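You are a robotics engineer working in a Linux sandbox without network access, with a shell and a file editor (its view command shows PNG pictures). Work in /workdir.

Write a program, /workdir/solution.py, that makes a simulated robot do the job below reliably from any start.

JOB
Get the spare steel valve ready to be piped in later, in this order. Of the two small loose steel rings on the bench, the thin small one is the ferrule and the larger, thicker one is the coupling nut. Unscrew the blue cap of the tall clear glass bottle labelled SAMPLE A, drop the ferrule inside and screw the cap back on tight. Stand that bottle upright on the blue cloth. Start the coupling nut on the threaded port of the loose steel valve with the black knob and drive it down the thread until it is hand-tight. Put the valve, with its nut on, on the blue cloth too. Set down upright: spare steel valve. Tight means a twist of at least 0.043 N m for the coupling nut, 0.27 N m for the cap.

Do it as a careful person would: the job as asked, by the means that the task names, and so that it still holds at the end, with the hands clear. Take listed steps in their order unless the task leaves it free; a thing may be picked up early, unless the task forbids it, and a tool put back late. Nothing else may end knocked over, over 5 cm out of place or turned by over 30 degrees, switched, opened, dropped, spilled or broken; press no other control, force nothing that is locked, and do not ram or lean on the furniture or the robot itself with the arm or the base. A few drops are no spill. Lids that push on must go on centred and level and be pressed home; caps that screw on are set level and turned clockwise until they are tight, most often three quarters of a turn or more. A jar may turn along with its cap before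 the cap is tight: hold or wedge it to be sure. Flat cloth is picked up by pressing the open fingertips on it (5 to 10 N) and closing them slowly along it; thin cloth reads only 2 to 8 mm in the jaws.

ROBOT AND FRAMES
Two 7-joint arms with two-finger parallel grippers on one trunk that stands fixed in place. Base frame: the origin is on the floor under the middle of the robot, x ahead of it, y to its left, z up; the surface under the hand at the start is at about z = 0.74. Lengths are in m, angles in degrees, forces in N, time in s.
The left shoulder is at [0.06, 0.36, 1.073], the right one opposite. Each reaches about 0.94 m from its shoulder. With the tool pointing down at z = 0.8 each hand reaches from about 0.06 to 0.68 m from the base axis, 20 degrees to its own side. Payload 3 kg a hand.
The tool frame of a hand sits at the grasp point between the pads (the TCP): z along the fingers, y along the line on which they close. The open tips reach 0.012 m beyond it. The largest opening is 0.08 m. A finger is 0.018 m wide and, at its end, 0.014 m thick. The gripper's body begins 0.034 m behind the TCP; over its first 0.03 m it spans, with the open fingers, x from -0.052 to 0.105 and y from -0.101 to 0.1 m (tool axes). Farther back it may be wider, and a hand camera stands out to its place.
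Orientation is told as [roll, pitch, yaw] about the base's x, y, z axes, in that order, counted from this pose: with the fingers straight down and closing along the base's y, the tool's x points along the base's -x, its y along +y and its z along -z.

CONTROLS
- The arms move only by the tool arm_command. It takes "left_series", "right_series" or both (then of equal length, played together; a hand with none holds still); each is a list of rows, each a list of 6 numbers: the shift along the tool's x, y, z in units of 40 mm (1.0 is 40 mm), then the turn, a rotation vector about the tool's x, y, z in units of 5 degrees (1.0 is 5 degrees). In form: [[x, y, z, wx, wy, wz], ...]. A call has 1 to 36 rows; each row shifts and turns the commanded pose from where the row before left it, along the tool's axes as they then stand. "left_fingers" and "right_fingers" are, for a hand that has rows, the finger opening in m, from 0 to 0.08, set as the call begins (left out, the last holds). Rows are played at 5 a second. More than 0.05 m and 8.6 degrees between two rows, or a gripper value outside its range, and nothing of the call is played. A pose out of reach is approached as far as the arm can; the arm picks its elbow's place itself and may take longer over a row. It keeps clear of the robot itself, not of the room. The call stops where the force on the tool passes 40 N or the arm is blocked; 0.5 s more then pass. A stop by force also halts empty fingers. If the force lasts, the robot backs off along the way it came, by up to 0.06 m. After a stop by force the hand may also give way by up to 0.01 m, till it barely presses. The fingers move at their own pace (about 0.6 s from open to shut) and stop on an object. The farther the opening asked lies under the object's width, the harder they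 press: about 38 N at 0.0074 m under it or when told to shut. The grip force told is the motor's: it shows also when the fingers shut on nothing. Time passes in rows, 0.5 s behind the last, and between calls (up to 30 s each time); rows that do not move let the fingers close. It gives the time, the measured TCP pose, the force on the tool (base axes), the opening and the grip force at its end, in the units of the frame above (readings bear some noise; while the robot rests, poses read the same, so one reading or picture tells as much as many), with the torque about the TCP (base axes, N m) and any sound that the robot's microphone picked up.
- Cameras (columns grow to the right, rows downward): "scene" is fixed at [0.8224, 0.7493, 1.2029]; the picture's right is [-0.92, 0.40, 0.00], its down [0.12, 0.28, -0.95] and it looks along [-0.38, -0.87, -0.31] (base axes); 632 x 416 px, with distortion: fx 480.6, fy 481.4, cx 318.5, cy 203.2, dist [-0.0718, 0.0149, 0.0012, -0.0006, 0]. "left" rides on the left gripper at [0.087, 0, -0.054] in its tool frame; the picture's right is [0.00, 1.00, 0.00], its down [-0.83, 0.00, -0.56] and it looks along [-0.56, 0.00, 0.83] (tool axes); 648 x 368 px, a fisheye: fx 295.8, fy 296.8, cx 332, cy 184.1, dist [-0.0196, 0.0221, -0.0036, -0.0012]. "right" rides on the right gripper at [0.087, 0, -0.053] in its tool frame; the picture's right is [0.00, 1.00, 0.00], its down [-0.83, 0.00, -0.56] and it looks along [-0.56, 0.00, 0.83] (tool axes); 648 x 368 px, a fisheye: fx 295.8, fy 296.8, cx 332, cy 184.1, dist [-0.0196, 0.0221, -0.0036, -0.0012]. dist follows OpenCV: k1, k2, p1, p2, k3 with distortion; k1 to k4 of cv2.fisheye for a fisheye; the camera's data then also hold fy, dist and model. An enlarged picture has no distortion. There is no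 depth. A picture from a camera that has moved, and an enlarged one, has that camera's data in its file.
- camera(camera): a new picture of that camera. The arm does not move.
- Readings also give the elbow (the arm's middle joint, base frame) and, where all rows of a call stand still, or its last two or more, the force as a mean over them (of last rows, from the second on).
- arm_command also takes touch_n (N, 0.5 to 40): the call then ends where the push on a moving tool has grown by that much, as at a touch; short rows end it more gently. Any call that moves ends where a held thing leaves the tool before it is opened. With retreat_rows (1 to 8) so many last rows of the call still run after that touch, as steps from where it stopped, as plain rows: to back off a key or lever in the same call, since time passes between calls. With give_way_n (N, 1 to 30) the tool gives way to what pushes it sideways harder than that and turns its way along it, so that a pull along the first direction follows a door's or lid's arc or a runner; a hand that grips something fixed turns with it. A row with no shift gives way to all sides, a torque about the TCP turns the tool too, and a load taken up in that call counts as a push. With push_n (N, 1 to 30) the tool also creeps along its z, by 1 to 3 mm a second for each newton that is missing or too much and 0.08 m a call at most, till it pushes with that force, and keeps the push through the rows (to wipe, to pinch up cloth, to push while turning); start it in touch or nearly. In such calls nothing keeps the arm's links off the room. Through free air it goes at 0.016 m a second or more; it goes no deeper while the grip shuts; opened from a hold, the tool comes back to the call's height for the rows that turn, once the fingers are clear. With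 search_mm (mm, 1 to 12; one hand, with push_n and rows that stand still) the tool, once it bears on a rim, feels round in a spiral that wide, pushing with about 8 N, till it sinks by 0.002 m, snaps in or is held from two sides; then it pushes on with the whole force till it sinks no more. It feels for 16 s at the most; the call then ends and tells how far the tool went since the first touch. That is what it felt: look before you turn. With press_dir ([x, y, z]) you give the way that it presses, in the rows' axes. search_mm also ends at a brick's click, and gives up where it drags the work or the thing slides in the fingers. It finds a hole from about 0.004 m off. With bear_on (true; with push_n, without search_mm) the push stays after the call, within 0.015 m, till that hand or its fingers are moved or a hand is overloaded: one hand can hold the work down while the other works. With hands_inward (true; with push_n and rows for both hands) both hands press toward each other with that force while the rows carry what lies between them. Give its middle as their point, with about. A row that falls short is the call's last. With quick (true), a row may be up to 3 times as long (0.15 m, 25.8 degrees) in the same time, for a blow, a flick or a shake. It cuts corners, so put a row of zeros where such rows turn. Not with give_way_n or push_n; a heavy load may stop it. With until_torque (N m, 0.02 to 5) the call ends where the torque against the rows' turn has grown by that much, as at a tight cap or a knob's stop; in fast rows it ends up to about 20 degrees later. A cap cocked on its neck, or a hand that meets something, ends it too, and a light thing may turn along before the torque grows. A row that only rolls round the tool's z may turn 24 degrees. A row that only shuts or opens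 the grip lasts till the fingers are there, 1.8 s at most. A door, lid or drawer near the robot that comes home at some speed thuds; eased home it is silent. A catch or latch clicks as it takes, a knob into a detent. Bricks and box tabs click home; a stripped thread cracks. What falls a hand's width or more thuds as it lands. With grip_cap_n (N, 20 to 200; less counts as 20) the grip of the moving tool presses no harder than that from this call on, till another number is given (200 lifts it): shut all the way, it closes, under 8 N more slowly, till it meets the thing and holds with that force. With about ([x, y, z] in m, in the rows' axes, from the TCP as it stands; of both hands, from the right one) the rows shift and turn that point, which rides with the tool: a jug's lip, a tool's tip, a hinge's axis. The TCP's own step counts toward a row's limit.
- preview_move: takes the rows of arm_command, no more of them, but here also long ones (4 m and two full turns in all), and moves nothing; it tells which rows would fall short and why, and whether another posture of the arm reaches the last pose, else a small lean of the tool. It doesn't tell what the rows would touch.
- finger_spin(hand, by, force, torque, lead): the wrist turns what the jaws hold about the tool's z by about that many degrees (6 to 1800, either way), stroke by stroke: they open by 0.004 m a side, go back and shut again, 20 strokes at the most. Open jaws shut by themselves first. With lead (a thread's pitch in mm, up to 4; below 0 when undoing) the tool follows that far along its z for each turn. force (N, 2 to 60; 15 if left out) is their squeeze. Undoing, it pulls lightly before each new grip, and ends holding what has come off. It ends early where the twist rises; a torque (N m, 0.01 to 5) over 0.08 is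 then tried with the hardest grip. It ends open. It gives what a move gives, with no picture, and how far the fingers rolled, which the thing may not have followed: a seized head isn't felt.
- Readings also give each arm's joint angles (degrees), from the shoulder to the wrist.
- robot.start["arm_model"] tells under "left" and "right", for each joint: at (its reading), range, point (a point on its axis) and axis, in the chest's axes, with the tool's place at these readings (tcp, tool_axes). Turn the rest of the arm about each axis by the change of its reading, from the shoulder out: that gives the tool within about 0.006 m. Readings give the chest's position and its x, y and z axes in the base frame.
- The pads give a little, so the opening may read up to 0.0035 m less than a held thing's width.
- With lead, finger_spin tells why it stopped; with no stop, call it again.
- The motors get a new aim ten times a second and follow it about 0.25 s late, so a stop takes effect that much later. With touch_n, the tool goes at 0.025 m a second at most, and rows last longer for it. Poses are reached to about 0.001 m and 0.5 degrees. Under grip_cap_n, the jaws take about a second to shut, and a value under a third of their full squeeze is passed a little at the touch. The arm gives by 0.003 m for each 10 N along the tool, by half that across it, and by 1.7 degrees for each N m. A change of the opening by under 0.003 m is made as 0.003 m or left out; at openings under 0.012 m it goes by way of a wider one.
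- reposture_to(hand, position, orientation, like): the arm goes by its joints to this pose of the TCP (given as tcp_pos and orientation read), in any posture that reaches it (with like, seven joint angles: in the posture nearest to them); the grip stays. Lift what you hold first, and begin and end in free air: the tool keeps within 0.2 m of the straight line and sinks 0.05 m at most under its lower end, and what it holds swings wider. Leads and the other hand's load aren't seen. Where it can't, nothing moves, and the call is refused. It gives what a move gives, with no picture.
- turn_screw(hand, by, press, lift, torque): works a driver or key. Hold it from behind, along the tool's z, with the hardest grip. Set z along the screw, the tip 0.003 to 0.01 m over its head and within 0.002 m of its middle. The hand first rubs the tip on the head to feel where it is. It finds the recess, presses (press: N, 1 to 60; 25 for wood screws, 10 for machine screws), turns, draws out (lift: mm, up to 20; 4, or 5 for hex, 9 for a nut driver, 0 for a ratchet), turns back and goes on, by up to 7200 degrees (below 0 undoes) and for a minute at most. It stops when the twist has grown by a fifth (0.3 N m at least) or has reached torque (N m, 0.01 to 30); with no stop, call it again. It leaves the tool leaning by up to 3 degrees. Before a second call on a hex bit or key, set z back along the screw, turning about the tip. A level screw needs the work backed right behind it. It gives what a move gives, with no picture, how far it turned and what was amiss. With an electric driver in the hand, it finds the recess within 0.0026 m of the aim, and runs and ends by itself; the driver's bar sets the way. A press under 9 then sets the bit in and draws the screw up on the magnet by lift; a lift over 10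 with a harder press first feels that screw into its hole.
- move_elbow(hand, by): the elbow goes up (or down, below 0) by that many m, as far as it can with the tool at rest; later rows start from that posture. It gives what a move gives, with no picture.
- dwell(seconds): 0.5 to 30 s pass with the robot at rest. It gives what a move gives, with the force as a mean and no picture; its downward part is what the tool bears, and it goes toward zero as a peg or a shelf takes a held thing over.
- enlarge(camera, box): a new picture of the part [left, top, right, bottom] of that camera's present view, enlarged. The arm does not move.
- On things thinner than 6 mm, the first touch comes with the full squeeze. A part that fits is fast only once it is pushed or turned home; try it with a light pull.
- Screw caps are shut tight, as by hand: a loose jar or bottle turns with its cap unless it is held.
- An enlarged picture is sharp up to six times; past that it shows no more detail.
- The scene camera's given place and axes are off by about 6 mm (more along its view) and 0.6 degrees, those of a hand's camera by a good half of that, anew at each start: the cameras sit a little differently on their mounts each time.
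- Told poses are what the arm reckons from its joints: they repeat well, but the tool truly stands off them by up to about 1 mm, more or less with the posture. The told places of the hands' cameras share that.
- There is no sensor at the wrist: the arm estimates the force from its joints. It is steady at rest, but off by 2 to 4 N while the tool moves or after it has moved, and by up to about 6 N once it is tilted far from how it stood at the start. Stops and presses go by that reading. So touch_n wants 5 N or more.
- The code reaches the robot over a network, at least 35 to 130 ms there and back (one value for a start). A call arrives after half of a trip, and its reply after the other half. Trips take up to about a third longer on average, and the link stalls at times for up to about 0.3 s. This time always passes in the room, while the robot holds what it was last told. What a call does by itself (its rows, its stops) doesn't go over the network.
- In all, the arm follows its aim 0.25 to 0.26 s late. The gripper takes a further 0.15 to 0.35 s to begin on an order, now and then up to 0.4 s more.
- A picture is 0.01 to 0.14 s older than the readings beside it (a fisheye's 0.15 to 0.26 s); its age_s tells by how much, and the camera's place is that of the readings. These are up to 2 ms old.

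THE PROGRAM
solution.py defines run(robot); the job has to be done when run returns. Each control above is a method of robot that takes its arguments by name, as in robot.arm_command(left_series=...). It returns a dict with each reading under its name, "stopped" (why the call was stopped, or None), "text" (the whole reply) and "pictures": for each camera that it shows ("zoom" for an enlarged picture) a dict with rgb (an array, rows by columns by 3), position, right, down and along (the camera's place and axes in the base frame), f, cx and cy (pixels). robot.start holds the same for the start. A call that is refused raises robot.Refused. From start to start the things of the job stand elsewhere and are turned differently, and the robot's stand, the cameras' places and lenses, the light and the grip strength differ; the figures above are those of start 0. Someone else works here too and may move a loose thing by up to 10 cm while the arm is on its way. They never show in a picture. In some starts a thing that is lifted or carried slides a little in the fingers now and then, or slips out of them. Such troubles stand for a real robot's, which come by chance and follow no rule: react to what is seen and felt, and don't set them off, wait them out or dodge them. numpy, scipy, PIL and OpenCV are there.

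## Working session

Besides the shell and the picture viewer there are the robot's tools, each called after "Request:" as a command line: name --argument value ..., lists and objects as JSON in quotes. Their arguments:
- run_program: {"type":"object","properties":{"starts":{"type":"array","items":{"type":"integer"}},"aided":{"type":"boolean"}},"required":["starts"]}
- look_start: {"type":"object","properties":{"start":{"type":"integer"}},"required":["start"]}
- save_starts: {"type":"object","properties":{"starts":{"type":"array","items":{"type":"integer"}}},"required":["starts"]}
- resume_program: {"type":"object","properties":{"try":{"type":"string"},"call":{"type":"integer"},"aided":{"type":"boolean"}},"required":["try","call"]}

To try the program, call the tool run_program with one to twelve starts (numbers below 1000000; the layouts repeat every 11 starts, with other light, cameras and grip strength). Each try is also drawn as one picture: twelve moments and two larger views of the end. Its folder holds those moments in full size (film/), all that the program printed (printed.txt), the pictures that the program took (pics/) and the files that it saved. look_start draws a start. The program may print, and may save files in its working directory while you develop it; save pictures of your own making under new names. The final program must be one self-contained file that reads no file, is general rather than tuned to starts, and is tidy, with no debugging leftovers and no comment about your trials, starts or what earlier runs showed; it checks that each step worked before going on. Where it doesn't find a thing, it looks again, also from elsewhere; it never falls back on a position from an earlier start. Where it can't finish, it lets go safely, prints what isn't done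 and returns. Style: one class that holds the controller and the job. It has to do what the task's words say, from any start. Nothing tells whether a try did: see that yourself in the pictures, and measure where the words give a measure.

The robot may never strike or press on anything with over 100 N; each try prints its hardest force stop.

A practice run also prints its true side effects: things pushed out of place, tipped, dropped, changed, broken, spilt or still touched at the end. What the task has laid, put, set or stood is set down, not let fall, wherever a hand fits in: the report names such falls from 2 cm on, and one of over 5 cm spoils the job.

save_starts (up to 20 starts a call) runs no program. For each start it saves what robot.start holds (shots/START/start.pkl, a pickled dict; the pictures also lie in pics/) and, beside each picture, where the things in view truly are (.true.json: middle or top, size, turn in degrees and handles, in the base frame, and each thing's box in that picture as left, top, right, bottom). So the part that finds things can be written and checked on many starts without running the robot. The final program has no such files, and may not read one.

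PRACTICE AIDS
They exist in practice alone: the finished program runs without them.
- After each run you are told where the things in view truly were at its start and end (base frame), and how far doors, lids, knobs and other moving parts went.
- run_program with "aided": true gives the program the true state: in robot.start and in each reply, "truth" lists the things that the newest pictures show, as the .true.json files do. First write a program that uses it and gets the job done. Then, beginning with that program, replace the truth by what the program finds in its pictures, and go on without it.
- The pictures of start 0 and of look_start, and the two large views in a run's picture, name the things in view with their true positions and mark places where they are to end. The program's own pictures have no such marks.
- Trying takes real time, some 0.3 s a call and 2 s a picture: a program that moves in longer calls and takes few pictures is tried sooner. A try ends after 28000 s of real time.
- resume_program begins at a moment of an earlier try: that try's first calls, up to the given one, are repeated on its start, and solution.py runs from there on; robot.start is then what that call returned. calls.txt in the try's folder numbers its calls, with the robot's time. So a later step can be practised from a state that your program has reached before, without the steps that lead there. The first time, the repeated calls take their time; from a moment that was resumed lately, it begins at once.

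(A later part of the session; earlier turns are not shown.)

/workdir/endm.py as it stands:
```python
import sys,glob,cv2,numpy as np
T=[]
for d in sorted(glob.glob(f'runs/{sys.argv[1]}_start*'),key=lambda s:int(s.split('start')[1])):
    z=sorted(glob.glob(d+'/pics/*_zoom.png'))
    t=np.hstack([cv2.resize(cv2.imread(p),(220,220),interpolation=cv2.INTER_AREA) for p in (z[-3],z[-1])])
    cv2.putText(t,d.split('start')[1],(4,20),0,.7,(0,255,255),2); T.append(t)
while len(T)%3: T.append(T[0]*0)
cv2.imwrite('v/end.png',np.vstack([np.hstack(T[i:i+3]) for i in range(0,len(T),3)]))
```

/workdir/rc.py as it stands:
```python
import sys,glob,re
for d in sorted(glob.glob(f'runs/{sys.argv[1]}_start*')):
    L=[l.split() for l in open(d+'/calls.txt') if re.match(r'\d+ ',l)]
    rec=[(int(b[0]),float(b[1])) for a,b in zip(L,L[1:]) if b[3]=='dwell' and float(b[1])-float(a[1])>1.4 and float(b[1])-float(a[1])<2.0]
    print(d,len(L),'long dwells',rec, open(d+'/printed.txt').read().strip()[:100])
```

Request:
run_program --starts '[63,64,65,66,67,68,69,70,71,72,73]' --aided false

```text
start 63: the program ran to its end; ended at 846 s after 426 calls; force stops 0; side effects: none; picture: runs/044_start63/film.png
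truly, at the start (base frame, m): lab bottle middle [0.555, -0.252, 0.808], turned -169.0 degrees; steel ferrule middle [0.787, -0.148, 0.744], turned 24.0 degrees; wiping cloth middle [0.417, 0.148, 0.741], its own corners [[0.294, 0.274, 0.741], [0.29, 0.035, 0.741], [0.531, 0.028, 0.741], [0.536, 0.267, 0.741]], 100% lying open; spare angle valve middle [0.434, -0.324, 0.79], turned -104.0 degrees; cap middle [0.555, -0.252, 0.869], turned -169.0 degrees; slit foam collar middle [0.765, -0.386, 0.907]; foam pad middle [0.762, -0.384, 0.882]; ultrasonic cleaner lid middle [0.762, -0.396, 0.867], turned to -0.0 degrees (shut 0.0, open 100.0); soapy water tray middle [0.578, -0.4, 0.761], turned -90.0 degrees; spare valve knob middle [0.445, -0.27, 0.764], turned to -0.0 degrees (shut 0.0, open 180.0); ultrasonic cleaner start key middle [0.754, -0.293, 0.815], slid to -0.0 (shut 0.0, open 0.002); measuring jug middle [0.64, -0.65, 0.812], turned -70.0 degrees; ultrasonic cleaner middle [0.771, -0.394, 0.802], turned -91.0 degrees; lab thermometer middle [0.31, -0.55, 0.745], turned -90.0 degrees
truly, at the end (base frame, m): lab bottle middle [0.469, 0.2, 0.809], turned 173.0 degrees; steel ferrule middle [0.468, 0.2, 0.75], turned 12.0 degrees; wiping cloth middle [0.417, 0.148, 0.741], its own corners [[0.294, 0.274, 0.741], [0.29, 0.035, 0.741], [0.531, 0.028, 0.741], [0.536, 0.267, 0.741]], 100% lying open; spare angle valve middle [0.372, 0.102, 0.791], turned 173.0 degrees; slit foam collar middle [0.765, -0.386, 0.907]; soapy water tray middle [0.578, -0.4, 0.761], turned -90.0 degrees; foam pad middle [0.762, -0.384, 0.882]; ultrasonic cleaner lid middle [0.762, -0.396, 0.867], turned to -0.0 degrees (shut 0.0, open 100.0); cap middle [0.469, 0.2, 0.87],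 turned 135.0 degrees; lid middle [0.59, 0.44, 0.829], turned -90.0 degrees; lid middle [0.59, 0.36, 0.829], turned -90.0 degrees; ultrasonic cleaner start key middle [0.754, -0.293, 0.815], slid to -0.0 (shut 0.0, open 0.002); lab thermometer middle [0.31, -0.55, 0.745], turned -90.0 degrees; silica gel jar middle [0.59, 0.44, 0.786], turned -90.0 degrees; measuring jug middle [0.64, -0.65, 0.812], turned -70.0 degrees; ultrasonic cleaner middle [0.771, -0.394, 0.802], turned -91.0 degrees
truly, parts that move: ultrasonic cleaner lid turns from 0 (shut) to 100 (open) degrees: -0 at the start, -0 to -0 on the way, -0 at the end; spare valve knob turns from 0 (shut) to 180 (open) degrees: -0 at the start, -0 to -0 on the way, 0 at the end; ultrasonic cleaner start key slides from 0 (shut) to 2 (open) mm: -0 at the start, -0 to -0 on the way, -0 at the end; front organiser lid turns from 0 (shut) to 100 (open) degrees: -0 at the start, -0 to -0 on the way, -0 at the end; second organiser lid turns from 0 (shut) to 100 (open) degrees: -0 at the start, -0 to -0 on the way, -0 at the end; third organiser lid turns from 0 (shut) to 100 (open) degrees: -0 at the start, -0 to -0 on the way, -0 at the end; flange clamp jaw turns from 0 (shut) to 110 (open) degrees: -0 at the start, -0 to -0 on the way, -0 at the end; rear organiser lid turns from 0 (shut) to 100 (open) degrees: -0 at the start, -0 to -0 on the way, -0 at the end
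Trying again, since the right hand was held up (stopped in row 10 (right hand): the held thing left the tool; the commanded pose is now the measured one).
Done.

start 64: the program ran to its end; ended at 942 s after 482 calls; force stops 0; side effects: none; picture: runs/044_start64/film.png
truly, at the start (base frame, m): lab bottle middle [0.54, -0.239, 0.808], turned 30.0 degrees; steel ferrule middle [0.707, -0.332, 0.744], turned -38.0 degrees; wiping cloth middle [0.417, 0.048, 0.741], its own corners [[0.294, 0.174, 0.741], [0.29, -0.065, 0.741], [0.531, -0.072, 0.741], [0.536, 0.167, 0.741]], 100% lying open; spare angle valve middle [0.348, -0.418, 0.79], turned -37.0 degrees; front organiser lid middle [0.697, 0.177, 0.896], turned to -0.0 degrees (shut 0.0, open 100.0); second organiser lid middle [0.754, 0.177, 0.896], turned to -0.0 degrees (shut 0.0, open 100.0); centring ring middle [0.694, 0.125, 0.832], turned 30.0 degrees; third organiser lid middle [0.811, 0.177, 0.896], turned to -0.0 degrees (shut 0.0, open 100.0); cap middle [0.54, -0.239, 0.869], turned 30.0 degrees; centring ring middle [0.694, 0.229, 0.832], turned -50.0 degrees; rear organiser lid middle [0.868, 0.177, 0.896], turned to -0.0 degrees (shut 0.0, open 100.0); lid middle [0.59, 0.26, 0.829], turned -90.0 degrees; spare valve knob middle [0.303, -0.387, 0.764], turned to -0.0 degrees (shut 0.0, open 180.0); marker pen middle [0.655, -0.075, 0.749], turned -82.0 degrees; centring ring middle [0.696, 0.281, 0.832], turned -90.0 degrees; black parts organiser middle [0.823, 0.177, 0.82], turned -90.0 degrees
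truly, at the end (base frame, m): lab bottle middle [0.47, 0.091, 0.809], turned 20.0 degrees; steel ferrule middle [0.469, 0.092, 0.75], turned 145.0 degrees; wiping cloth middle [0.417, 0.048, 0.741], its own corners [[0.294, 0.174, 0.741], [0.29, -0.065, 0.741], [0.531, -0.072, 0.741], [0.536, 0.167, 0.741]], 100% lying open; spare angle valve middle [0.372, -0.009, 0.791], turned 172.0 degrees; slit foam collar middle [0.765, -0.486, 0.907]; soapy water tray middle [0.578, -0.5, 0.761], turned -90.0 degrees; foam pad middle [0.762, -0.484, 0.882]; ultrasonic cleaner lid middle [0.762, -0.496, 0.867], turned to -0.0 degrees (shut 0.0, open 100.0); lid middle [0.59, 0.34, 0.829], turned -90.0 degrees; ultrasonic cleaner start key middle [0.754, -0.393, 0.815], slid to -0.0 (shut 0.0, open 0.002); lid middle [0.59, 0.26, 0.829], turned -90.0 degrees; coupling nut middle [0.374, -0.007, 0.835], turned 100.0 degrees
truly, parts that move: front organiser lid turns from 0 (shut) to 100 (open) degrees: -0 at the start, -0 to -0 on the way, -0 at the end; second organiser lid turns from 0 (shut) to 100 (open) degrees: -0 at the start, -0 to -0 on the way, -0 at the end; third organiser lid turns from 0 (shut) to 100 (open) degrees: -0 at the start, -0 to -0 on the way, -0 at the end; rear organiser lid turns from 0 (shut) to 100 (open) degrees: -0 at the start, -0 to -0 on the way, -0 at the end; spare valve knob turns from 0 (shut) to 180 (open) degrees: -0 at the start, -0 to -0 on the way, 0 at the end; ultrasonic cleaner lid turns from 0 (shut) to 100 (open) degrees: -0 at the start, -0 to -0 on the way, -0 at the end; ultrasonic cleaner start key slides from 0 (shut) to 2 (open) mm: -0 at the start, -0 to -0 on the way, -0 at the end; lower rod holder bolt turns from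 0 (shut) to 360 (open) degrees: 0 at the start, 0 to 0 on the way, 0 at the end
Done.

start 65: the program ran to its end; ended at 957 s after 472 calls; force stops 0; side effects: none; picture: runs/044_start65/film.png
truly, at the start (base frame, m): lab bottle middle [0.592, -0.28, 0.808], turned 124.0 degrees; steel ferrule middle [0.81, -0.155, 0.744], turned -2.0 degrees; wiping cloth middle [0.467, 0.098, 0.741], its own corners [[0.344, 0.224, 0.741], [0.34, -0.015, 0.741], [0.581, -0.022, 0.741], [0.586, 0.217, 0.741]], 100% lying open; spare angle valve middle [0.378, -0.392, 0.79], turned -173.0 degrees; cap middle [0.592, -0.28, 0.869], turned 124.0 degrees; spare valve knob middle [0.432, -0.382, 0.764], turned to -0.0 degrees (shut 0.0, open 180.0); soapy water tray middle [0.628, -0.45, 0.761], turned -90.0 degrees; slit foam collar middle [0.815, -0.436, 0.907]; front organiser lid middle [0.747, 0.227, 0.896], turned to -0.0 degrees (shut 0.0, open 100.0); foam pad middle [0.812, -0.434, 0.882]; lid middle [0.64, 0.31, 0.829], turned -90.0 degrees; ultrasonic cleaner lid middle [0.812, -0.446, 0.867], turned to -0.0 degrees (shut 0.0, open 100.0)
truly, at the end (base frame, m): lab bottle middle [0.516, 0.152, 0.809], turned 110.0 degrees; steel ferrule middle [0.516, 0.151, 0.75], turned -12.0 degrees; wiping cloth middle [0.467, 0.098, 0.741], its own corners [[0.344, 0.224, 0.741], [0.34, -0.015, 0.741], [0.581, -0.022, 0.741], [0.586, 0.217, 0.741]], 100% lying open; spare angle valve middle [0.42, 0.054, 0.791], turned 174.0 degrees; soapy water tray middle [0.628, -0.45, 0.761], turned -90.0 degrees; slit foam collar middle [0.815, -0.436, 0.907]; foam pad middle [0.812, -0.434, 0.882]; lid middle [0.64, 0.39, 0.829], turned -90.0 degrees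; ultrasonic cleaner lid middle [0.812, -0.446, 0.867], turned to -0.0 degrees (shut 0.0, open 100.0); cap middle [0.516, 0.152, 0.87], turned 98.0 degrees; lab thermometer middle [0.36, -0.6, 0.745], turned -90.0 degrees
truly, parts that move: spare valve knob turns from 0 (shut) to 180 (open) degrees: -0 at the start, -0 to -0 on the way, 0 at the end; front organiser lid turns from 0 (shut) to 100 (open) degrees: -0 at the start, -0 to -0 on the way, -0 at the end; ultrasonic cleaner lid turns from 0 (shut) to 100 (open) degrees: -0 at the start, -0 to -0 on the way, -0 at the end; ultrasonic cleaner start key slides from 0 (shut) to 2 (open) mm: -0 at the start, -0 to -0 on the way, -0 at the end; second organiser lid turns from 0 (shut) to 100 (open) degrees: -0 at the start, -0 to -0 on the way, -0 at the end; third organiser lid turns from 0 (shut) to 100 (open) degrees: -0 at the start, -0 to -0 on the way, -0 at the end; flange clamp jaw turns from 0 (shut) to 110 (open) degrees: -0 at the start, -0 to -0 on the way, -0 at the end; furnace lab jack knob turns from 0 (shut) to 5040 (open) degrees: -0 at the start, -0 to -0 on the way, -0 at the end
Done.

start 66: the program ran to its end; ended at 828 s after 419 calls; force stops 0; side effects: none; picture: runs/044_start66/film.png
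truly, at the start (base frame, m): lab bottle middle [0.595, -0.219, 0.808], turned 124.0 degrees; steel ferrule middle [0.782, -0.204, 0.744], turned -31.0 degrees; wiping cloth middle [0.417, 0.148, 0.741], its own corners [[0.294, 0.274, 0.741], [0.29, 0.035, 0.741], [0.531, 0.028, 0.741], [0.536, 0.267, 0.741]], 100% lying open; spare angle valve middle [0.468, -0.358, 0.79], turned -130.0 degrees; cap middle [0.595, -0.219, 0.869], turned 124.0 degrees; front organiser lid middle [0.697, 0.277, 0.896], turned to -0.0 degrees (shut 0.0, open 100.0); slit foam collar middle [0.765, -0.386, 0.907]; foam pad middle [0.762, -0.384, 0.882]; marker pen middle [0.655, 0.025, 0.749], turned -82.0 degrees; ultrasonic cleaner lid middle [0.762, -0.396, 0.867], turned to -0.0 degrees (shut 0.0, open 100.0); spare valve knob middle [0.501, -0.314, 0.764], turned to -0.0 degrees (shut 0.0, open 180.0); second organiser lid middle [0.754, 0.277, 0.896], turned to -0.0 degrees (shut 0.0, open 100.0); lid middle [0.59, 0.36, 0.829], turned -90.0 degrees
truly, at the end (base frame, m): lab bottle middle [0.47, 0.2, 0.809], turned 112.0 degrees; steel ferrule middle [0.469, 0.198, 0.75], turned 161.0 degrees; wiping cloth middle [0.417, 0.148, 0.741], its own corners [[0.294, 0.274, 0.741], [0.29, 0.035, 0.741], [0.531, 0.028, 0.741], [0.536, 0.267, 0.741]], 100% lying open; spare angle valve middle [0.372, 0.101, 0.791], turned 169.0 degrees; slit foam collar middle [0.765, -0.386, 0.907]; soapy water tray middle [0.578, -0.4, 0.761], turned -90.0 degrees; foam pad middle [0.762, -0.384, 0.882]; ultrasonic cleaner lid middle [0.762, -0.396, 0.867], turned to -0.0 degrees (shut 0.0, open 100.0); cap middle [0.47, 0.2, 0.87], turned 67.0 degrees; lid middle [0.59, 0.44, 0.829], turned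 -90.0 degrees; lid middle [0.59, 0.36, 0.829], turned -90.0 degrees; ultrasonic cleaner start key middle [0.754, -0.293, 0.815], slid to -0.0 (shut 0.0, open 0.002); lab thermometer middle [0.31, -0.55, 0.745], turned -90.0 degrees; silica gel jar middle [0.59, 0.44, 0.786], turned -90.0 degrees; measuring jug middle [0.64, -0.65, 0.812], turned -70.0 degrees; ultrasonic cleaner middle [0.771, -0.394, 0.802], turned -91.0 degrees
truly, parts that move: front organiser lid turns from 0 (shut) to 100 (open) degrees: -0 at the start, -0 to -0 on the way, -0 at the end; ultrasonic cleaner lid turns from 0 (shut) to 100 (open) degrees: -0 at the start, -0 to -0 on the way, -0 at the end; spare valve knob turns from 0 (shut) to 180 (open) degrees: -0 at the start, -0 to -0 on the way, 0 at the end; second organiser lid turns from 0 (shut) to 100 (open) degrees: -0 at the start, -0 to -0 on the way, -0 at the end; ultrasonic cleaner start key slides from 0 (shut) to 2 (open) mm: -0 at the start, -0 to -0 on the way, -0 at the end; lower rod holder slides from 0 (shut) to 170 (open) mm: 0 at the start, 0 to 0 on the way, 0 at the end; lower rod holder bolt turns from 0 (shut) to 360 (open) degrees: 0 at the start, 0 to 0 on the way, 0 at the end; third organiser lid turns from 0 (shut) to 100 (open) degrees: -0 at the start, -0 to -0 on the way, -0 at the end
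Done.

start 67: the program ran to its end; ended at 886 s after 449 calls; force stops 0; side effects: none; picture: runs/044_start67/film.png
truly, at the start (base frame, m): lab bottle middle [0.49, -0.218, 0.808], turned -128.0 degrees; steel ferrule middle [0.853, -0.144, 0.744], turned 164.0 degrees; wiping cloth middle [0.367, 0.098, 0.741], its own corners [[0.244, 0.224, 0.741], [0.24, -0.015, 0.741], [0.481, -0.022, 0.741], [0.486, 0.217, 0.741]], 100% lying open; spare angle valve middle [0.39, -0.497, 0.79], turned -39.0 degrees; cap middle [0.49, -0.218, 0.869], turned -128.0 degrees; front organiser lid middle [0.647, 0.227, 0.896], turned to -0.0 degrees (shut 0.0, open 100.0); spare valve knob middle [0.346, -0.465, 0.764], turned to -0.0 degrees (shut 0.0, open 180.0); second organiser lid middle [0.704, 0.227, 0.896], turned to -0.0 degrees (shut 0.0, open 100.0); marker pen middle [0.605, -0.025, 0.749], turned -82.0 degrees; third organiser lid middle [0.761, 0.227, 0.896], turned to -0.0 degrees (shut 0.0, open 100.0); lid middle [0.54, 0.31, 0.829], turned -90.0 degrees; soapy water tray middle [0.528, -0.45, 0.761], turned -90.0 degrees; slit foam collar middle [0.715, -0.436, 0.907]
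truly, at the end (base frame, m): lab bottle middle [0.422, 0.149, 0.809], turned -139.0 degrees; steel ferrule middle [0.421, 0.15, 0.75], turned 151.0 degrees; wiping cloth middle [0.367, 0.098, 0.741], its own corners [[0.244, 0.224, 0.741], [0.24, -0.015, 0.741], [0.481, -0.022, 0.741], [0.486, 0.217, 0.741]], 100% lying open; spare angle valve middle [0.324, 0.051, 0.791], turned 146.0 degrees; slit foam collar middle [0.715, -0.436, 0.907]; foam pad middle [0.712, -0.434, 0.882]; ultrasonic cleaner lid middle [0.712, -0.446, 0.867], turned to -0.0 degrees (shut 0.0, open 100.0); soapy water tray middle [0.528, -0.45, 0.761], turned -90.0 degrees; lid middle [0.54, 0.39, 0.829], turned -90.0 degrees; ultrasonic cleaner start key middle [0.704, -0.343, 0.815], slid to -0.0 (shut 0.0, open 0.002); lid middle [0.54, 0.31, 0.829], turned -90.0 degrees; cap middle [0.422, 0.149, 0.869], turned 172.0 degrees; ultrasonic cleaner middle [0.721, -0.444, 0.802], turned -91.0 degrees; silica gel jar middle [0.54, 0.39, 0.786], turned -90.0 degrees; silica sand jar middle [0.54, 0.31, 0.786], turned -90.0 degrees; front organiser lid middle [0.647, 0.227, 0.896], turned to -0.0 degrees (shut 0.0, open 100.0)
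truly, parts that move: front organiser lid turns from 0 (shut) to 100 (open) degrees: -0 at the start, -0 to -0 on the way, -0 at the end; spare valve knob turns from 0 (shut) to 180 (open) degrees: -0 at the start, -0 to -0 on the way, 0 at the end; second organiser lid turns from 0 (shut) to 100 (open) degrees: -0 at the start, -0 to -0 on the way, -0 at the end; third organiser lid turns from 0 (shut) to 100 (open) degrees: -0 at the start, -0 to -0 on the way, -0 at the end; ultrasonic cleaner lid turns from 0 (shut) to 100 (open) degrees: -0 at the start, -0 to -0 on the way, -0 at the end; ultrasonic cleaner start key slides from 0 (shut) to 2 (open) mm: -0 at the start, -0 to -0 on the way, -0 at the end; lower rod holder bolt turns from 0 (shut) to 360 (open) degrees: 0 at the start, 0 to 0 on the way, 0 at the end; lower rod holder slides from 0 (shut) to 170 (open) mm: 0 at the start, 0 to 0 on the way, 0 at the end
Done.

start 68: the program ran to its end; ended at 913 s after 479 calls; force stops 0; side effects: none; picture: runs/044_start68/film.png
truly, at the start (base frame, m): lab bottle middle [0.513, -0.234, 0.808], turned -14.0 degrees; steel ferrule middle [0.726, -0.148, 0.744], turned -108.0 degrees; wiping cloth middle [0.367, 0.098, 0.741], its own corners [[0.245, 0.224, 0.741], [0.24, -0.015, 0.741], [0.481, -0.022, 0.741], [0.486, 0.217, 0.741]], 100% lying open; spare angle valve middle [0.309, -0.197, 0.79], turned -144.0 degrees; cap middle [0.513, -0.234, 0.869], turned -14.0 degrees; front organiser lid middle [0.647, 0.227, 0.896], turned to -0.0 degrees (shut 0.0, open 100.0); second organiser lid middle [0.704, 0.227, 0.896], turned to -0.0 degrees (shut 0.0, open 100.0); third organiser lid middle [0.761, 0.227, 0.896],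 turned to -0.0 degrees (shut 0.0, open 100.0); rear organiser lid middle [0.818, 0.227, 0.896], turned to -0.0 degrees (shut 0.0, open 100.0); blank flange middle [0.702, 0.149, 0.834], turned 30.0 degrees; flange clamp middle [0.748, 0.142, 0.836], turned -90.0 degrees; flange clamp middle [0.746, 0.23, 0.836], turned -90.0 degrees; blank flange middle [0.702, 0.253, 0.834], turned -50.0 degrees; flange clamp jaw middle [0.767, 0.23, 0.836], turned to -0.0 degrees (shut 0.0, open 110.0); flange clamp middle [0.748, 0.318, 0.836], turned -90.0 degrees; slit foam collar middle [0.715, -0.437, 0.907]
truly, at the end (base frame, m): lab bottle middle [0.42, 0.152, 0.809], turned -24.0 degrees; steel ferrule middle [0.418, 0.15, 0.75], turned -143.0 degrees; wiping cloth middle [0.367, 0.098, 0.741], its own corners [[0.245, 0.224, 0.741], [0.24, -0.015, 0.741], [0.481, -0.022, 0.741], [0.486, 0.217, 0.741]], 100% lying open; spare angle valve middle [0.322, 0.053, 0.791], turned 149.0 degrees; slit foam collar middle [0.715, -0.437, 0.907]; foam pad middle [0.712, -0.434, 0.882]; ultrasonic cleaner lid middle [0.712, -0.446, 0.867], turned to -0.0 degrees (shut 0.0, open 100.0); soapy water tray middle [0.528, -0.45, 0.761], turned -90.0 degrees; lid middle [0.54, 0.39, 0.829], turned -90.0 degrees; ultrasonic cleaner start key middle [0.704, -0.343, 0.815], slid to -0.0 (shut 0.0, open 0.002); lid middle [0.54, 0.31, 0.829], turned -90.0 degrees; cap middle [0.42, 0.152, 0.87], turned -63.0 degrees; ultrasonic cleaner middle [0.721, -0.444, 0.802], turned -92.0 degrees; silica gel jar middle [0.54, 0.39, 0.786], turned -90.0 degrees; silica sand jar middle [0.54, 0.31, 0.786], turned -90.0 degrees
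truly, parts that move: front organiser lid turns from 0 (shut) to 100 (open) degrees: -0 at the start, -0 to -0 on the way, -0 at the end; second organiser lid turns from 0 (shut) to 100 (open) degrees: -0 at the start, -0 to -0 on the way, -0 at the end; third organiser lid turns from 0 (shut) to 100 (open) degrees: -0 at the start, -0 to -0 on the way, -0 at the end; rear organiser lid turns from 0 (shut) to 100 (open) degrees: -0 at the start, -0 to -0 on the way, -0 at the end; flange clamp jaw turns from 0 (shut) to 110 (open) degrees: -0 at the start, -0 to -0 on the way, -0 at the end; spare valve knob turns from 0 (shut) to 180 (open) degrees: -0 at the start, -0 to -0 on the way, 0 at the end; ultrasonic cleaner lid turns from 0 (shut) to 100 (open) degrees: -0 at the start, -0 to -0 on the way, -0 at the end; ultrasonic cleaner start key slides from 0 (shut) to 2 (open) mm: -0 at the start, -0 to -0 on the way, -0 at the end
Trying again, since the right hand was held up (stopped in row 22 (right hand): the held thing left the tool; the commanded pose is now the measured one).
Trying again, since the right hand was held up (stopped in row 6 (right hand): the held thing left the tool; the commanded pose is now the measured one).
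Done.

start 69: the program ran to its end; ended at 849 s after 431 calls; force stops 0; side effects: none; picture: runs/044_start69/film.png
truly, at the start (base frame, m): lab bottle middle [0.541, -0.294, 0.808], turned 100.0 degrees; steel ferrule middle [0.676, -0.379, 0.744], turned 121.0 degrees; wiping cloth middle [0.367, -0.002, 0.741], its own corners [[0.244, 0.124, 0.741], [0.24, -0.115, 0.741], [0.481, -0.122, 0.741], [0.486, 0.117, 0.741]], 100% lying open; spare angle valve middle [0.299, -0.269, 0.79], turned 68.0 degrees; cap middle [0.541, -0.294, 0.869], turned 100.0 degrees; soapy water tray middle [0.528, -0.55, 0.761], turned -90.0 degrees; slit foam collar middle [0.715, -0.536, 0.907]; foam pad middle [0.712, -0.534, 0.882]; ultrasonic cleaner lid middle [0.712, -0.546, 0.867], turned to -0.0 degrees (shut 0.0, open 100.0); lab thermometer middle [0.26, -0.7, 0.745], turned -90.0 degrees; spare valve knob middle [0.281, -0.322, 0.764], turned to -0.0 degrees (shut 0.0, open 180.0); front organiser lid middle [0.647, 0.127, 0.896], turned to -0.0 degrees (shut 0.0, open 100.0); measuring jug middle [0.59, -0.8, 0.812], turned -70.0 degrees; ultrasonic cleaner start key middle [0.704, -0.443, 0.815], slid to -0.0 (shut 0.0, open 0.002); lid middle [0.54, 0.21, 0.829], turned -90.0 degrees
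truly, at the end (base frame, m): lab bottle middle [0.42, 0.043, 0.809], turned 97.0 degrees; wiping cloth middle [0.367, -0.002, 0.741], its own corners [[0.244, 0.124, 0.741], [0.24, -0.115, 0.741], [0.481, -0.122, 0.741], [0.486, 0.117, 0.741]], 100% lying open; spare angle valve middle [0.324, -0.056, 0.791], turned 168.0 degrees; slit foam collar middle [0.715, -0.536, 0.907]; foam pad middle [0.712, -0.534, 0.882]; ultrasonic cleaner start key middle [0.704, -0.443, 0.815], slid to -0.0 (shut 0.0, open 0.002); ultrasonic cleaner lid middle [0.712, -0.546, 0.867], turned to -0.0 degrees (shut 0.0, open 100.0); lid middle [0.54, 0.29, 0.829], turned -90.0 degrees; soapy water tray middle [0.528, -0.55, 0.761], turned -90.0 degrees; coupling nut middle [0.326, -0.054, 0.835], turned 63.0 degrees; lid middle [0.54, 0.21, 0.829], turned -90.0 degrees; silica gel jar middle [0.54, 0.29, 0.786], turned -90.0 degrees; marker pen middle [0.605, -0.125, 0.749], turned -82.0 degrees
truly, parts that move: ultrasonic cleaner lid turns from 0 (shut) to 100 (open) degrees: -0 at the start, -0 to -0 on the way, -0 at the end; spare valve knob turns from 0 (shut) to 180 (open) degrees: -0 at the start, -0 to -0 on the way, 0 at the end; front organiser lid turns from 0 (shut) to 100 (open) degrees: -0 at the start, -0 to -0 on the way, -0 at the end; ultrasonic cleaner start key slides from 0 (shut) to 2 (open) mm: -0 at the start, -0 to -0 on the way, -0 at the end; second organiser lid turns from 0 (shut) to 100 (open) degrees: -0 at the start, -0 to -0 on the way, -0 at the end; third organiser lid turns from 0 (shut) to 100 (open) degrees: -0 at the start, -0 to -0 on the way, -0 at the end; rear organiser lid turns from 0 (shut) to 100 (open) degrees: -0 at the start, -0 to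 -0 on the way, -0 at the end; lower rod holder bolt turns from 0 (shut) to 360 (open) degrees: 0 at the start, 0 to 0 on the way, 0 at the end
Done.

start 70: the program ran to its end; ended at 938 s after 478 calls; force stops 1, the hardest at 40 N; side effects: none; picture: runs/044_start70/film.png
truly, at the start (base frame, m): lab bottle middle [0.504, -0.075, 0.808], turned -55.0 degrees; steel ferrule middle [0.79, -0.121, 0.744], turned 159.0 degrees; wiping cloth middle [0.367, 0.098, 0.741], its own corners [[0.244, 0.224, 0.741], [0.24, -0.015, 0.741], [0.481, -0.022, 0.741], [0.486, 0.217, 0.741]], 100% lying open; spare angle valve middle [0.337, -0.397, 0.79], turned -48.0 degrees; front organiser lid middle [0.647, 0.227, 0.896], turned to -0.0 degrees (shut 0.0, open 100.0); second organiser lid middle [0.704, 0.227, 0.896], turned to -0.0 degrees (shut 0.0, open 100.0); third organiser lid middle [0.761, 0.227, 0.896], turned to -0.0 degrees (shut 0.0, open 100.0); cap middle [0.504, -0.075, 0.869], turned -55.0 degrees; centring ring middle [0.644, 0.279, 0.832], turned -50.0 degrees; rear organiser lid middle [0.818, 0.227, 0.896], turned to -0.0 degrees (shut 0.0, open 100.0); lid middle [0.54, 0.31, 0.829], turned -90.0 degrees; centring ring middle [0.646, 0.331, 0.832], turned -90.0 degrees; black parts organiser middle [0.773, 0.227, 0.82], turned -90.0 degrees; silica sand jar middle [0.54, 0.31, 0.786], turned -90.0 degrees; marker pen middle [0.605, -0.025, 0.749], turned -82.0 degrees; lid middle [0.54, 0.39, 0.829], turned -90.0 degrees
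truly, at the end (base frame, m): lab bottle middle [0.42, 0.154, 0.809], turned -67.0 degrees; steel ferrule middle [0.418, 0.154, 0.75], turned 144.0 degrees; wiping cloth middle [0.367, 0.098, 0.741], its own corners [[0.244, 0.224, 0.741], [0.24, -0.015, 0.741], [0.481, -0.022, 0.741], [0.486, 0.217, 0.741]], 100% lying open; spare angle valve middle [0.31, 0.067, 0.791], turned 146.0 degrees; slit foam collar middle [0.715, -0.436, 0.907]; foam pad middle [0.712, -0.434, 0.882]; ultrasonic cleaner lid middle [0.712, -0.446, 0.867], turned to -0.0 degrees (shut 0.0, open 100.0); soapy water tray middle [0.528, -0.45, 0.761], turned -90.0 degrees; lid middle [0.54, 0.39, 0.829], turned -90.0 degrees; ultrasonic cleaner start key middle [0.704, -0.343, 0.815], slid to -0.0 (shut 0.0, open 0.002); lid middle [0.54, 0.31, 0.829], turned -90.0 degrees; cap middle [0.42, 0.153, 0.87], turned -106.0 degrees; silica gel jar middle [0.54, 0.39, 0.786], turned -90.0 degrees; ultrasonic cleaner middle [0.721, -0.444, 0.802], turned -91.0 degrees; silica sand jar middle [0.54, 0.31, 0.786], turned -90.0 degrees; front organiser lid middle [0.647, 0.227, 0.896], turned to -0.0 degrees (shut 0.0, open 100.0)
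truly, parts that move: front organiser lid turns from 0 (shut) to 100 (open) degrees: -0 at the start, -0 to -0 on the way, -0 at the end; second organiser lid turns from 0 (shut) to 100 (open) degrees: -0 at the start, -0 to -0 on the way, -0 at the end; third organiser lid turns from 0 (shut) to 100 (open) degrees: -0 at the start, -0 to -0 on the way, -0 at the end; rear organiser lid turns from 0 (shut) to 100 (open) degrees: -0 at the start, -0 to -0 on the way, -0 at the end; spare valve knob turns from 0 (shut) to 180 (open) degrees: -0 at the start, -0 to -0 on the way, 0 at the end; ultrasonic cleaner lid turns from 0 (shut) to 100 (open) degrees: -0 at the start, -0 to -0 on the way, -0 at the end; ultrasonic cleaner start key slides from 0 (shut) to 2 (open) mm: -0 at the start, -0 to -0 on the way, -0 at the end; lower rod holder bolt turns from 0 (shut) to 360 (open) degrees: 0 at the start, 0 to 0 on the way, 0 at the end
Done.

start 71: the program ran to its end; ended at 858 s after 443 calls; force stops 0; side effects: none; picture: runs/044_start71/film.png
truly, at the start (base frame, m): lab bottle middle [0.481, -0.086, 0.808], turned 137.0 degrees; steel ferrule middle [0.68, -0.129, 0.744], turned -20.0 degrees; wiping cloth middle [0.367, 0.098, 0.741], its own corners [[0.245, 0.224, 0.741], [0.24, -0.015, 0.741], [0.481, -0.022, 0.741], [0.486, 0.217, 0.741]], 100% lying open; spare angle valve middle [0.384, -0.412, 0.79], turned -170.0 degrees; cap middle [0.481, -0.086, 0.869], turned 137.0 degrees; slit foam collar middle [0.715, -0.437, 0.907]; spare valve knob middle [0.438, -0.4, 0.764], turned to -0.0 degrees (shut 0.0, open 180.0); foam pad middle [0.712, -0.434, 0.882]; ultrasonic cleaner lid middle [0.712, -0.446, 0.867], turned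 to -0.0 degrees (shut 0.0, open 100.0); ultrasonic cleaner start key middle [0.704, -0.343, 0.815], slid to -0.0 (shut 0.0, open 0.002); soapy water tray middle [0.528, -0.45, 0.761], turned -90.0 degrees; front organiser lid middle [0.647, 0.227, 0.896], turned to -0.0 degrees (shut 0.0, open 100.0); ultrasonic cleaner middle [0.721, -0.444, 0.802], turned -92.0 degrees; lid middle [0.54, 0.31, 0.829], turned -90.0 degrees
truly, at the end (base frame, m): lab bottle middle [0.42, 0.152, 0.809], turned 125.0 degrees; steel ferrule middle [0.419, 0.152, 0.75], turned -36.0 degrees; wiping cloth middle [0.367, 0.098, 0.741], its own corners [[0.245, 0.224, 0.741], [0.24, -0.015, 0.741], [0.481, -0.022, 0.741], [0.486, 0.217, 0.741]], 100% lying open; spare angle valve middle [0.324, 0.054, 0.791], turned 144.0 degrees; slit foam collar middle [0.715, -0.437, 0.907]; foam pad middle [0.712, -0.434, 0.882]; ultrasonic cleaner lid middle [0.712, -0.446, 0.867], turned to -0.0 degrees (shut 0.0, open 100.0); soapy water tray middle [0.528, -0.45, 0.761], turned -90.0 degrees; lid middle [0.54, 0.39, 0.829], turned -90.0 degrees; ultrasonic cleaner start key middle [0.704, -0.343, 0.815], slid to -0.0 (shut 0.0, open 0.002); lid middle [0.54, 0.31, 0.829], turned -90.0 degrees; cap middle [0.42, 0.152, 0.87], turned 82.0 degrees; ultrasonic cleaner middle [0.721, -0.444, 0.802], turned -92.0 degrees; silica gel jar middle [0.54, 0.39, 0.786], turned -90.0 degrees; silica sand jar middle [0.54, 0.31, 0.786], turned -90.0 degrees
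truly, parts that move: spare valve knob turns from 0 (shut) to 180 (open) degrees: -0 at the start, -0 to -0 on the way, 0 at the end; ultrasonic cleaner lid turns from 0 (shut) to 100 (open) degrees: -0 at the start, -0 to -0 on the way, -0 at the end; ultrasonic cleaner start key slides from 0 (shut) to 2 (open) mm: -0 at the start, -0 to -0 on the way, -0 at the end; front organiser lid turns from 0 (shut) to 100 (open) degrees: -0 at the start, -0 to -0 on the way, -0 at the end; second organiser lid turns from 0 (shut) to 100 (open) degrees: -0 at the start, -0 to -0 on the way, -0 at the end; third organiser lid turns from 0 (shut) to 100 (open) degrees: -0 at the start, -0 to -0 on the way, -0 at the end; rear organiser lid turns from 0 (shut) to 100 (open) degrees: -0 at the start, -0 to -0 on the way, -0 at the end; tube furnace upper latch turns from 0 (shut) to 100 (open) degrees: 14 at the start, 14 to 14 on the way, 14 at the end
Done.

start 72: the program ran to its end; ended at 936 s after 474 calls; force stops 0; side effects: none; picture: runs/044_start72/film.png
truly, at the start (base frame, m): lab bottle middle [0.587, -0.384, 0.808], turned 0.0 degrees; steel ferrule middle [0.731, -0.294, 0.744], turned 78.0 degrees; wiping cloth middle [0.417, -0.052, 0.741], its own corners [[0.294, 0.074, 0.741], [0.29, -0.165, 0.741], [0.531, -0.172, 0.741], [0.536, 0.067, 0.741]], 100% lying open; spare angle valve middle [0.439, -0.269, 0.79], turned 6.0 degrees; front organiser lid middle [0.697, 0.077, 0.896], turned to -0.0 degrees (shut 0.0, open 100.0); lid middle [0.59, 0.16, 0.829], turned -90.0 degrees; second organiser lid middle [0.754, 0.077, 0.896], turned to -0.0 degrees (shut 0.0, open 100.0); cap middle [0.587, -0.384, 0.869], turned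 0.0 degrees; lid middle [0.59, 0.24, 0.829], turned -90.0 degrees; silica sand jar middle [0.59, 0.16, 0.786], turned -90.0 degrees; spare valve knob middle [0.385, -0.278, 0.764], turned to -0.0 degrees (shut 0.0, open 180.0); third organiser lid middle [0.811, 0.077, 0.896], turned to -0.0 degrees (shut 0.0, open 100.0); silica gel jar middle [0.59, 0.24, 0.786], turned -90.0 degrees
truly, at the end (base frame, m): lab bottle middle [0.47, -0.004, 0.809], turned -9.0 degrees; steel ferrule middle [0.47, -0.005, 0.75], turned 167.0 degrees; wiping cloth middle [0.417, -0.052, 0.741], its own corners [[0.294, 0.074, 0.741], [0.29, -0.165, 0.741], [0.531, -0.172, 0.741], [0.536, 0.067, 0.741]], 100% lying open; spare angle valve middle [0.36, -0.091, 0.791], turned 154.0 degrees; coupling nut middle [0.362, -0.089, 0.835], turned 119.0 degrees; spare valve knob middle [0.41, -0.113, 0.764], turned to 0.0 degrees (shut 0.0, open 180.0); cap middle [0.47, -0.004, 0.869], turned -54.0 degrees; slit foam collar middle [0.765, -0.586, 0.907]; ultrasonic cleaner start key middle [0.754, -0.493, 0.815], slid to -0.0 (shut 0.0, open 0.002); soapy water tray middle [0.578, -0.6, 0.761], turned -90.0 degrees; foam pad middle [0.762, -0.584, 0.882]; marker pen middle [0.655, -0.175, 0.749], turned -82.0 degrees; lid middle [0.59, 0.24, 0.829], turned -90.0 degrees
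truly, parts that move: front organiser lid turns from 0 (shut) to 100 (open) degrees: -0 at the start, -0 to -0 on the way, -0 at the end; second organiser lid turns from 0 (shut) to 100 (open) degrees: -0 at the start, -0 to -0 on the way, -0 at the end; spare valve knob turns from 0 (shut) to 180 (open) degrees: -0 at the start, -0 to -0 on the way, 0 at the end; third organiser lid turns from 0 (shut) to 100 (open) degrees: -0 at the start, -0 to -0 on the way, -0 at the end; ultrasonic cleaner start key slides from 0 (shut) to 2 (open) mm: -0 at the start, -0 to -0 on the way, -0 at the end; ultrasonic cleaner lid turns from 0 (shut) to 100 (open) degrees: -0 at the start, -0 to -0 on the way, -0 at the end; rear organiser lid turns from 0 (shut) to 100 (open) degrees: -0 at the start, -0 to -0 on the way, -0 at the end; lower rod holder bolt turns from 0 (shut) to 360 (open) degrees: 0 at the start, 0 to 0 on the way, 0 at the end
Trying again, since the right hand was held up (stopped in row 9 (right hand): the held thing left the tool; the commanded pose is now the measured one).
Done.

start 73: the program ran to its end; ended at 864 s after 421 calls; force stops 0; side effects: none; picture: runs/044_start73/film.png
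truly, at the start (base frame, m): lab bottle middle [0.544, -0.224, 0.808], turned 62.0 degrees; steel ferrule middle [0.725, -0.13, 0.744], turned -83.0 degrees; wiping cloth middle [0.367, 0.098, 0.741], its own corners [[0.244, 0.224, 0.741], [0.24, -0.015, 0.741], [0.481, -0.022, 0.741], [0.486, 0.217, 0.741]], 100% lying open; spare angle valve middle [0.393, -0.484, 0.79], turned 107.0 degrees; spare valve knob middle [0.412, -0.536, 0.764], turned to -0.0 degrees (shut 0.0, open 180.0); slit foam collar middle [0.715, -0.436, 0.907]; foam pad middle [0.712, -0.434, 0.882]; soapy water tray middle [0.528, -0.45, 0.761], turned -90.0 degrees; ultrasonic cleaner lid middle [0.712, -0.446, 0.867], turned to -0.0 degrees (shut 0.0, open 100.0); cap middle [0.544, -0.224, 0.869], turned 62.0 degrees; measuring jug middle [0.59, -0.7, 0.812], turned -70.0 degrees; lab thermometer middle [0.26, -0.6, 0.745], turned -90.0 degrees; ultrasonic cleaner start key middle [0.704, -0.343, 0.815], slid to -0.0 (shut 0.0, open 0.002); ultrasonic cleaner middle [0.721, -0.444, 0.802], turned -91.0 degrees; front organiser lid middle [0.647, 0.227, 0.896], turned to -0.0 degrees (shut 0.0, open 100.0)
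truly, at the end (base frame, m): lab bottle middle [0.422, 0.15, 0.809], turned 49.0 degrees; steel ferrule middle [0.422, 0.151, 0.75], turned -99.0 degrees; wiping cloth middle [0.367, 0.098, 0.741], its own corners [[0.244, 0.224, 0.741], [0.24, -0.015, 0.741], [0.481, -0.022, 0.741], [0.486, 0.217, 0.741]], 100% lying open; spare angle valve middle [0.311, 0.065, 0.791], turned 152.0 degrees; slit foam collar middle [0.715, -0.436, 0.907]; foam pad middle [0.712, -0.434, 0.882]; ultrasonic cleaner lid middle [0.712, -0.446, 0.867], turned to -0.0 degrees (shut 0.0, open 100.0); soapy water tray middle [0.528, -0.45, 0.761], turned -90.0 degrees; lid middle [0.54, 0.39, 0.829], turned -90.0 degrees; ultrasonic cleaner start key middle [0.704, -0.343, 0.815], slid to -0.0 (shut 0.0, open 0.002); lid middle [0.54, 0.31, 0.829], turned -90.0 degrees; cap middle [0.422, 0.15, 0.87], turned 4.0 degrees; silica gel jar middle [0.54, 0.39, 0.786], turned -90.0 degrees; ultrasonic cleaner middle [0.721, -0.444, 0.802], turned -91.0 degrees; silica sand jar middle [0.54, 0.31, 0.786], turned -90.0 degrees
truly, parts that move: spare valve knob turns from 0 (shut) to 180 (open) degrees: -0 at the start, -0 to -0 on the way, 0 at the end; ultrasonic cleaner lid turns from 0 (shut) to 100 (open) degrees: -0 at the start, -0 to -0 on the way, -0 at the end; ultrasonic cleaner start key slides from 0 (shut) to 2 (open) mm: -0 at the start, -0 to -0 on the way, -0 at the end; front organiser lid turns from 0 (shut) to 100 (open) degrees: -0 at the start, -0 to -0 on the way, -0 at the end; second organiser lid turns from 0 (shut) to 100 (open) degrees: -0 at the start, -0 to -0 on the way, -0 at the end; third organiser lid turns from 0 (shut) to 100 (open) degrees: -0 at the start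, -0 to -0 on the way, -0 at the end; lower rod holder bolt turns from 0 (shut) to 360 (open) degrees: 0 at the start, 0 to 0 on the way, 0 at the end; lower rod holder slides from 0 (shut) to 170 (open) mm: 0 at the start, 0 to 0 on the way, 0 at the end
Done.
```

```bash
cd /workdir && cmp solution.py main.py && cmp solution.py runs/044_start73/solution.py && echo "solution.py is the file that ran" && python rc.py 044 | cut -c1-110 && python endm.py 044 && grep -n -i -E "trial|debug|todo|start [0-9]|layout" solution.py; awk 'length>120' solution.py | wc -l
```

```text
solution.py is the file that ran
runs/044_start63 426 long dwells [(217, 461.1), (421, 836.8), (423, 839.6)] Trying again, since the right hand
runs/044_start64 482 long dwells [(477, 933.5), (479, 936.2)] Done.
runs/044_start65 472 long dwells [(467, 948.8), (469, 951.5)] Done.
runs/044_start66 419 long dwells [(414, 819.2), (416, 821.9)] Done.
runs/044_start67 449 long dwells [(444, 877.6), (446, 880.3)] Done.
runs/044_start68 479 long dwells [(130, 254.5), (252, 499.9), (474, 904.4), (476, 907.1)] Trying again, since 
runs/044_start69 431 long dwells [(426, 841.0), (428, 843.7)] Done.
runs/044_start70 478 long dwells [(473, 929.3), (475, 932.0)] Done.
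runs/044_start71 443 long dwells [(438, 848.8), (440, 851.5)] Done.
runs/044_start72 474 long dwells [(152, 304.1), (469, 928.2), (471, 931.0)] Trying again, since the right hand
runs/044_start73 421 long dwells [(416, 855.5), (418, 858.5)] Done.
0
```

View /workdir/v/end.png

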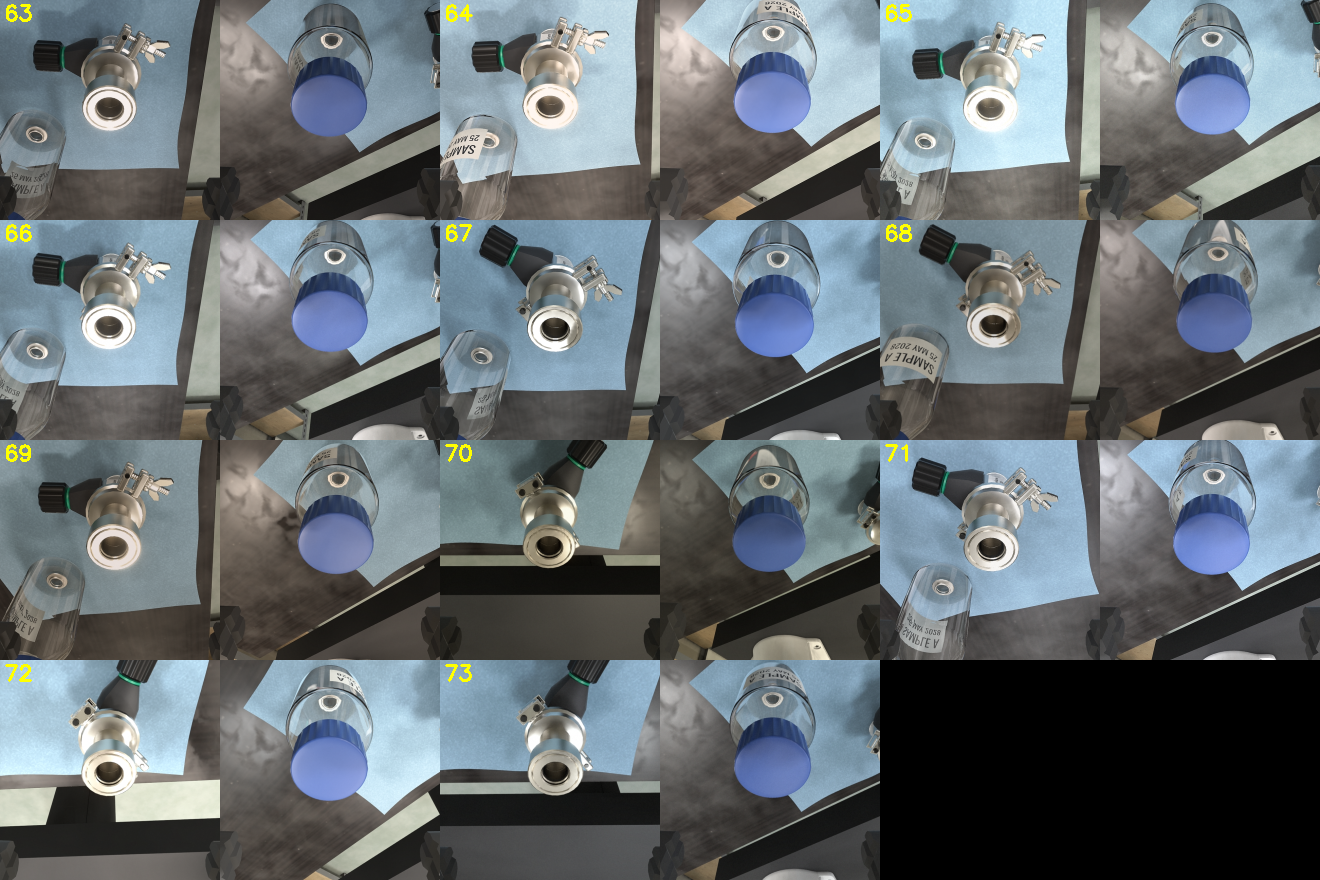

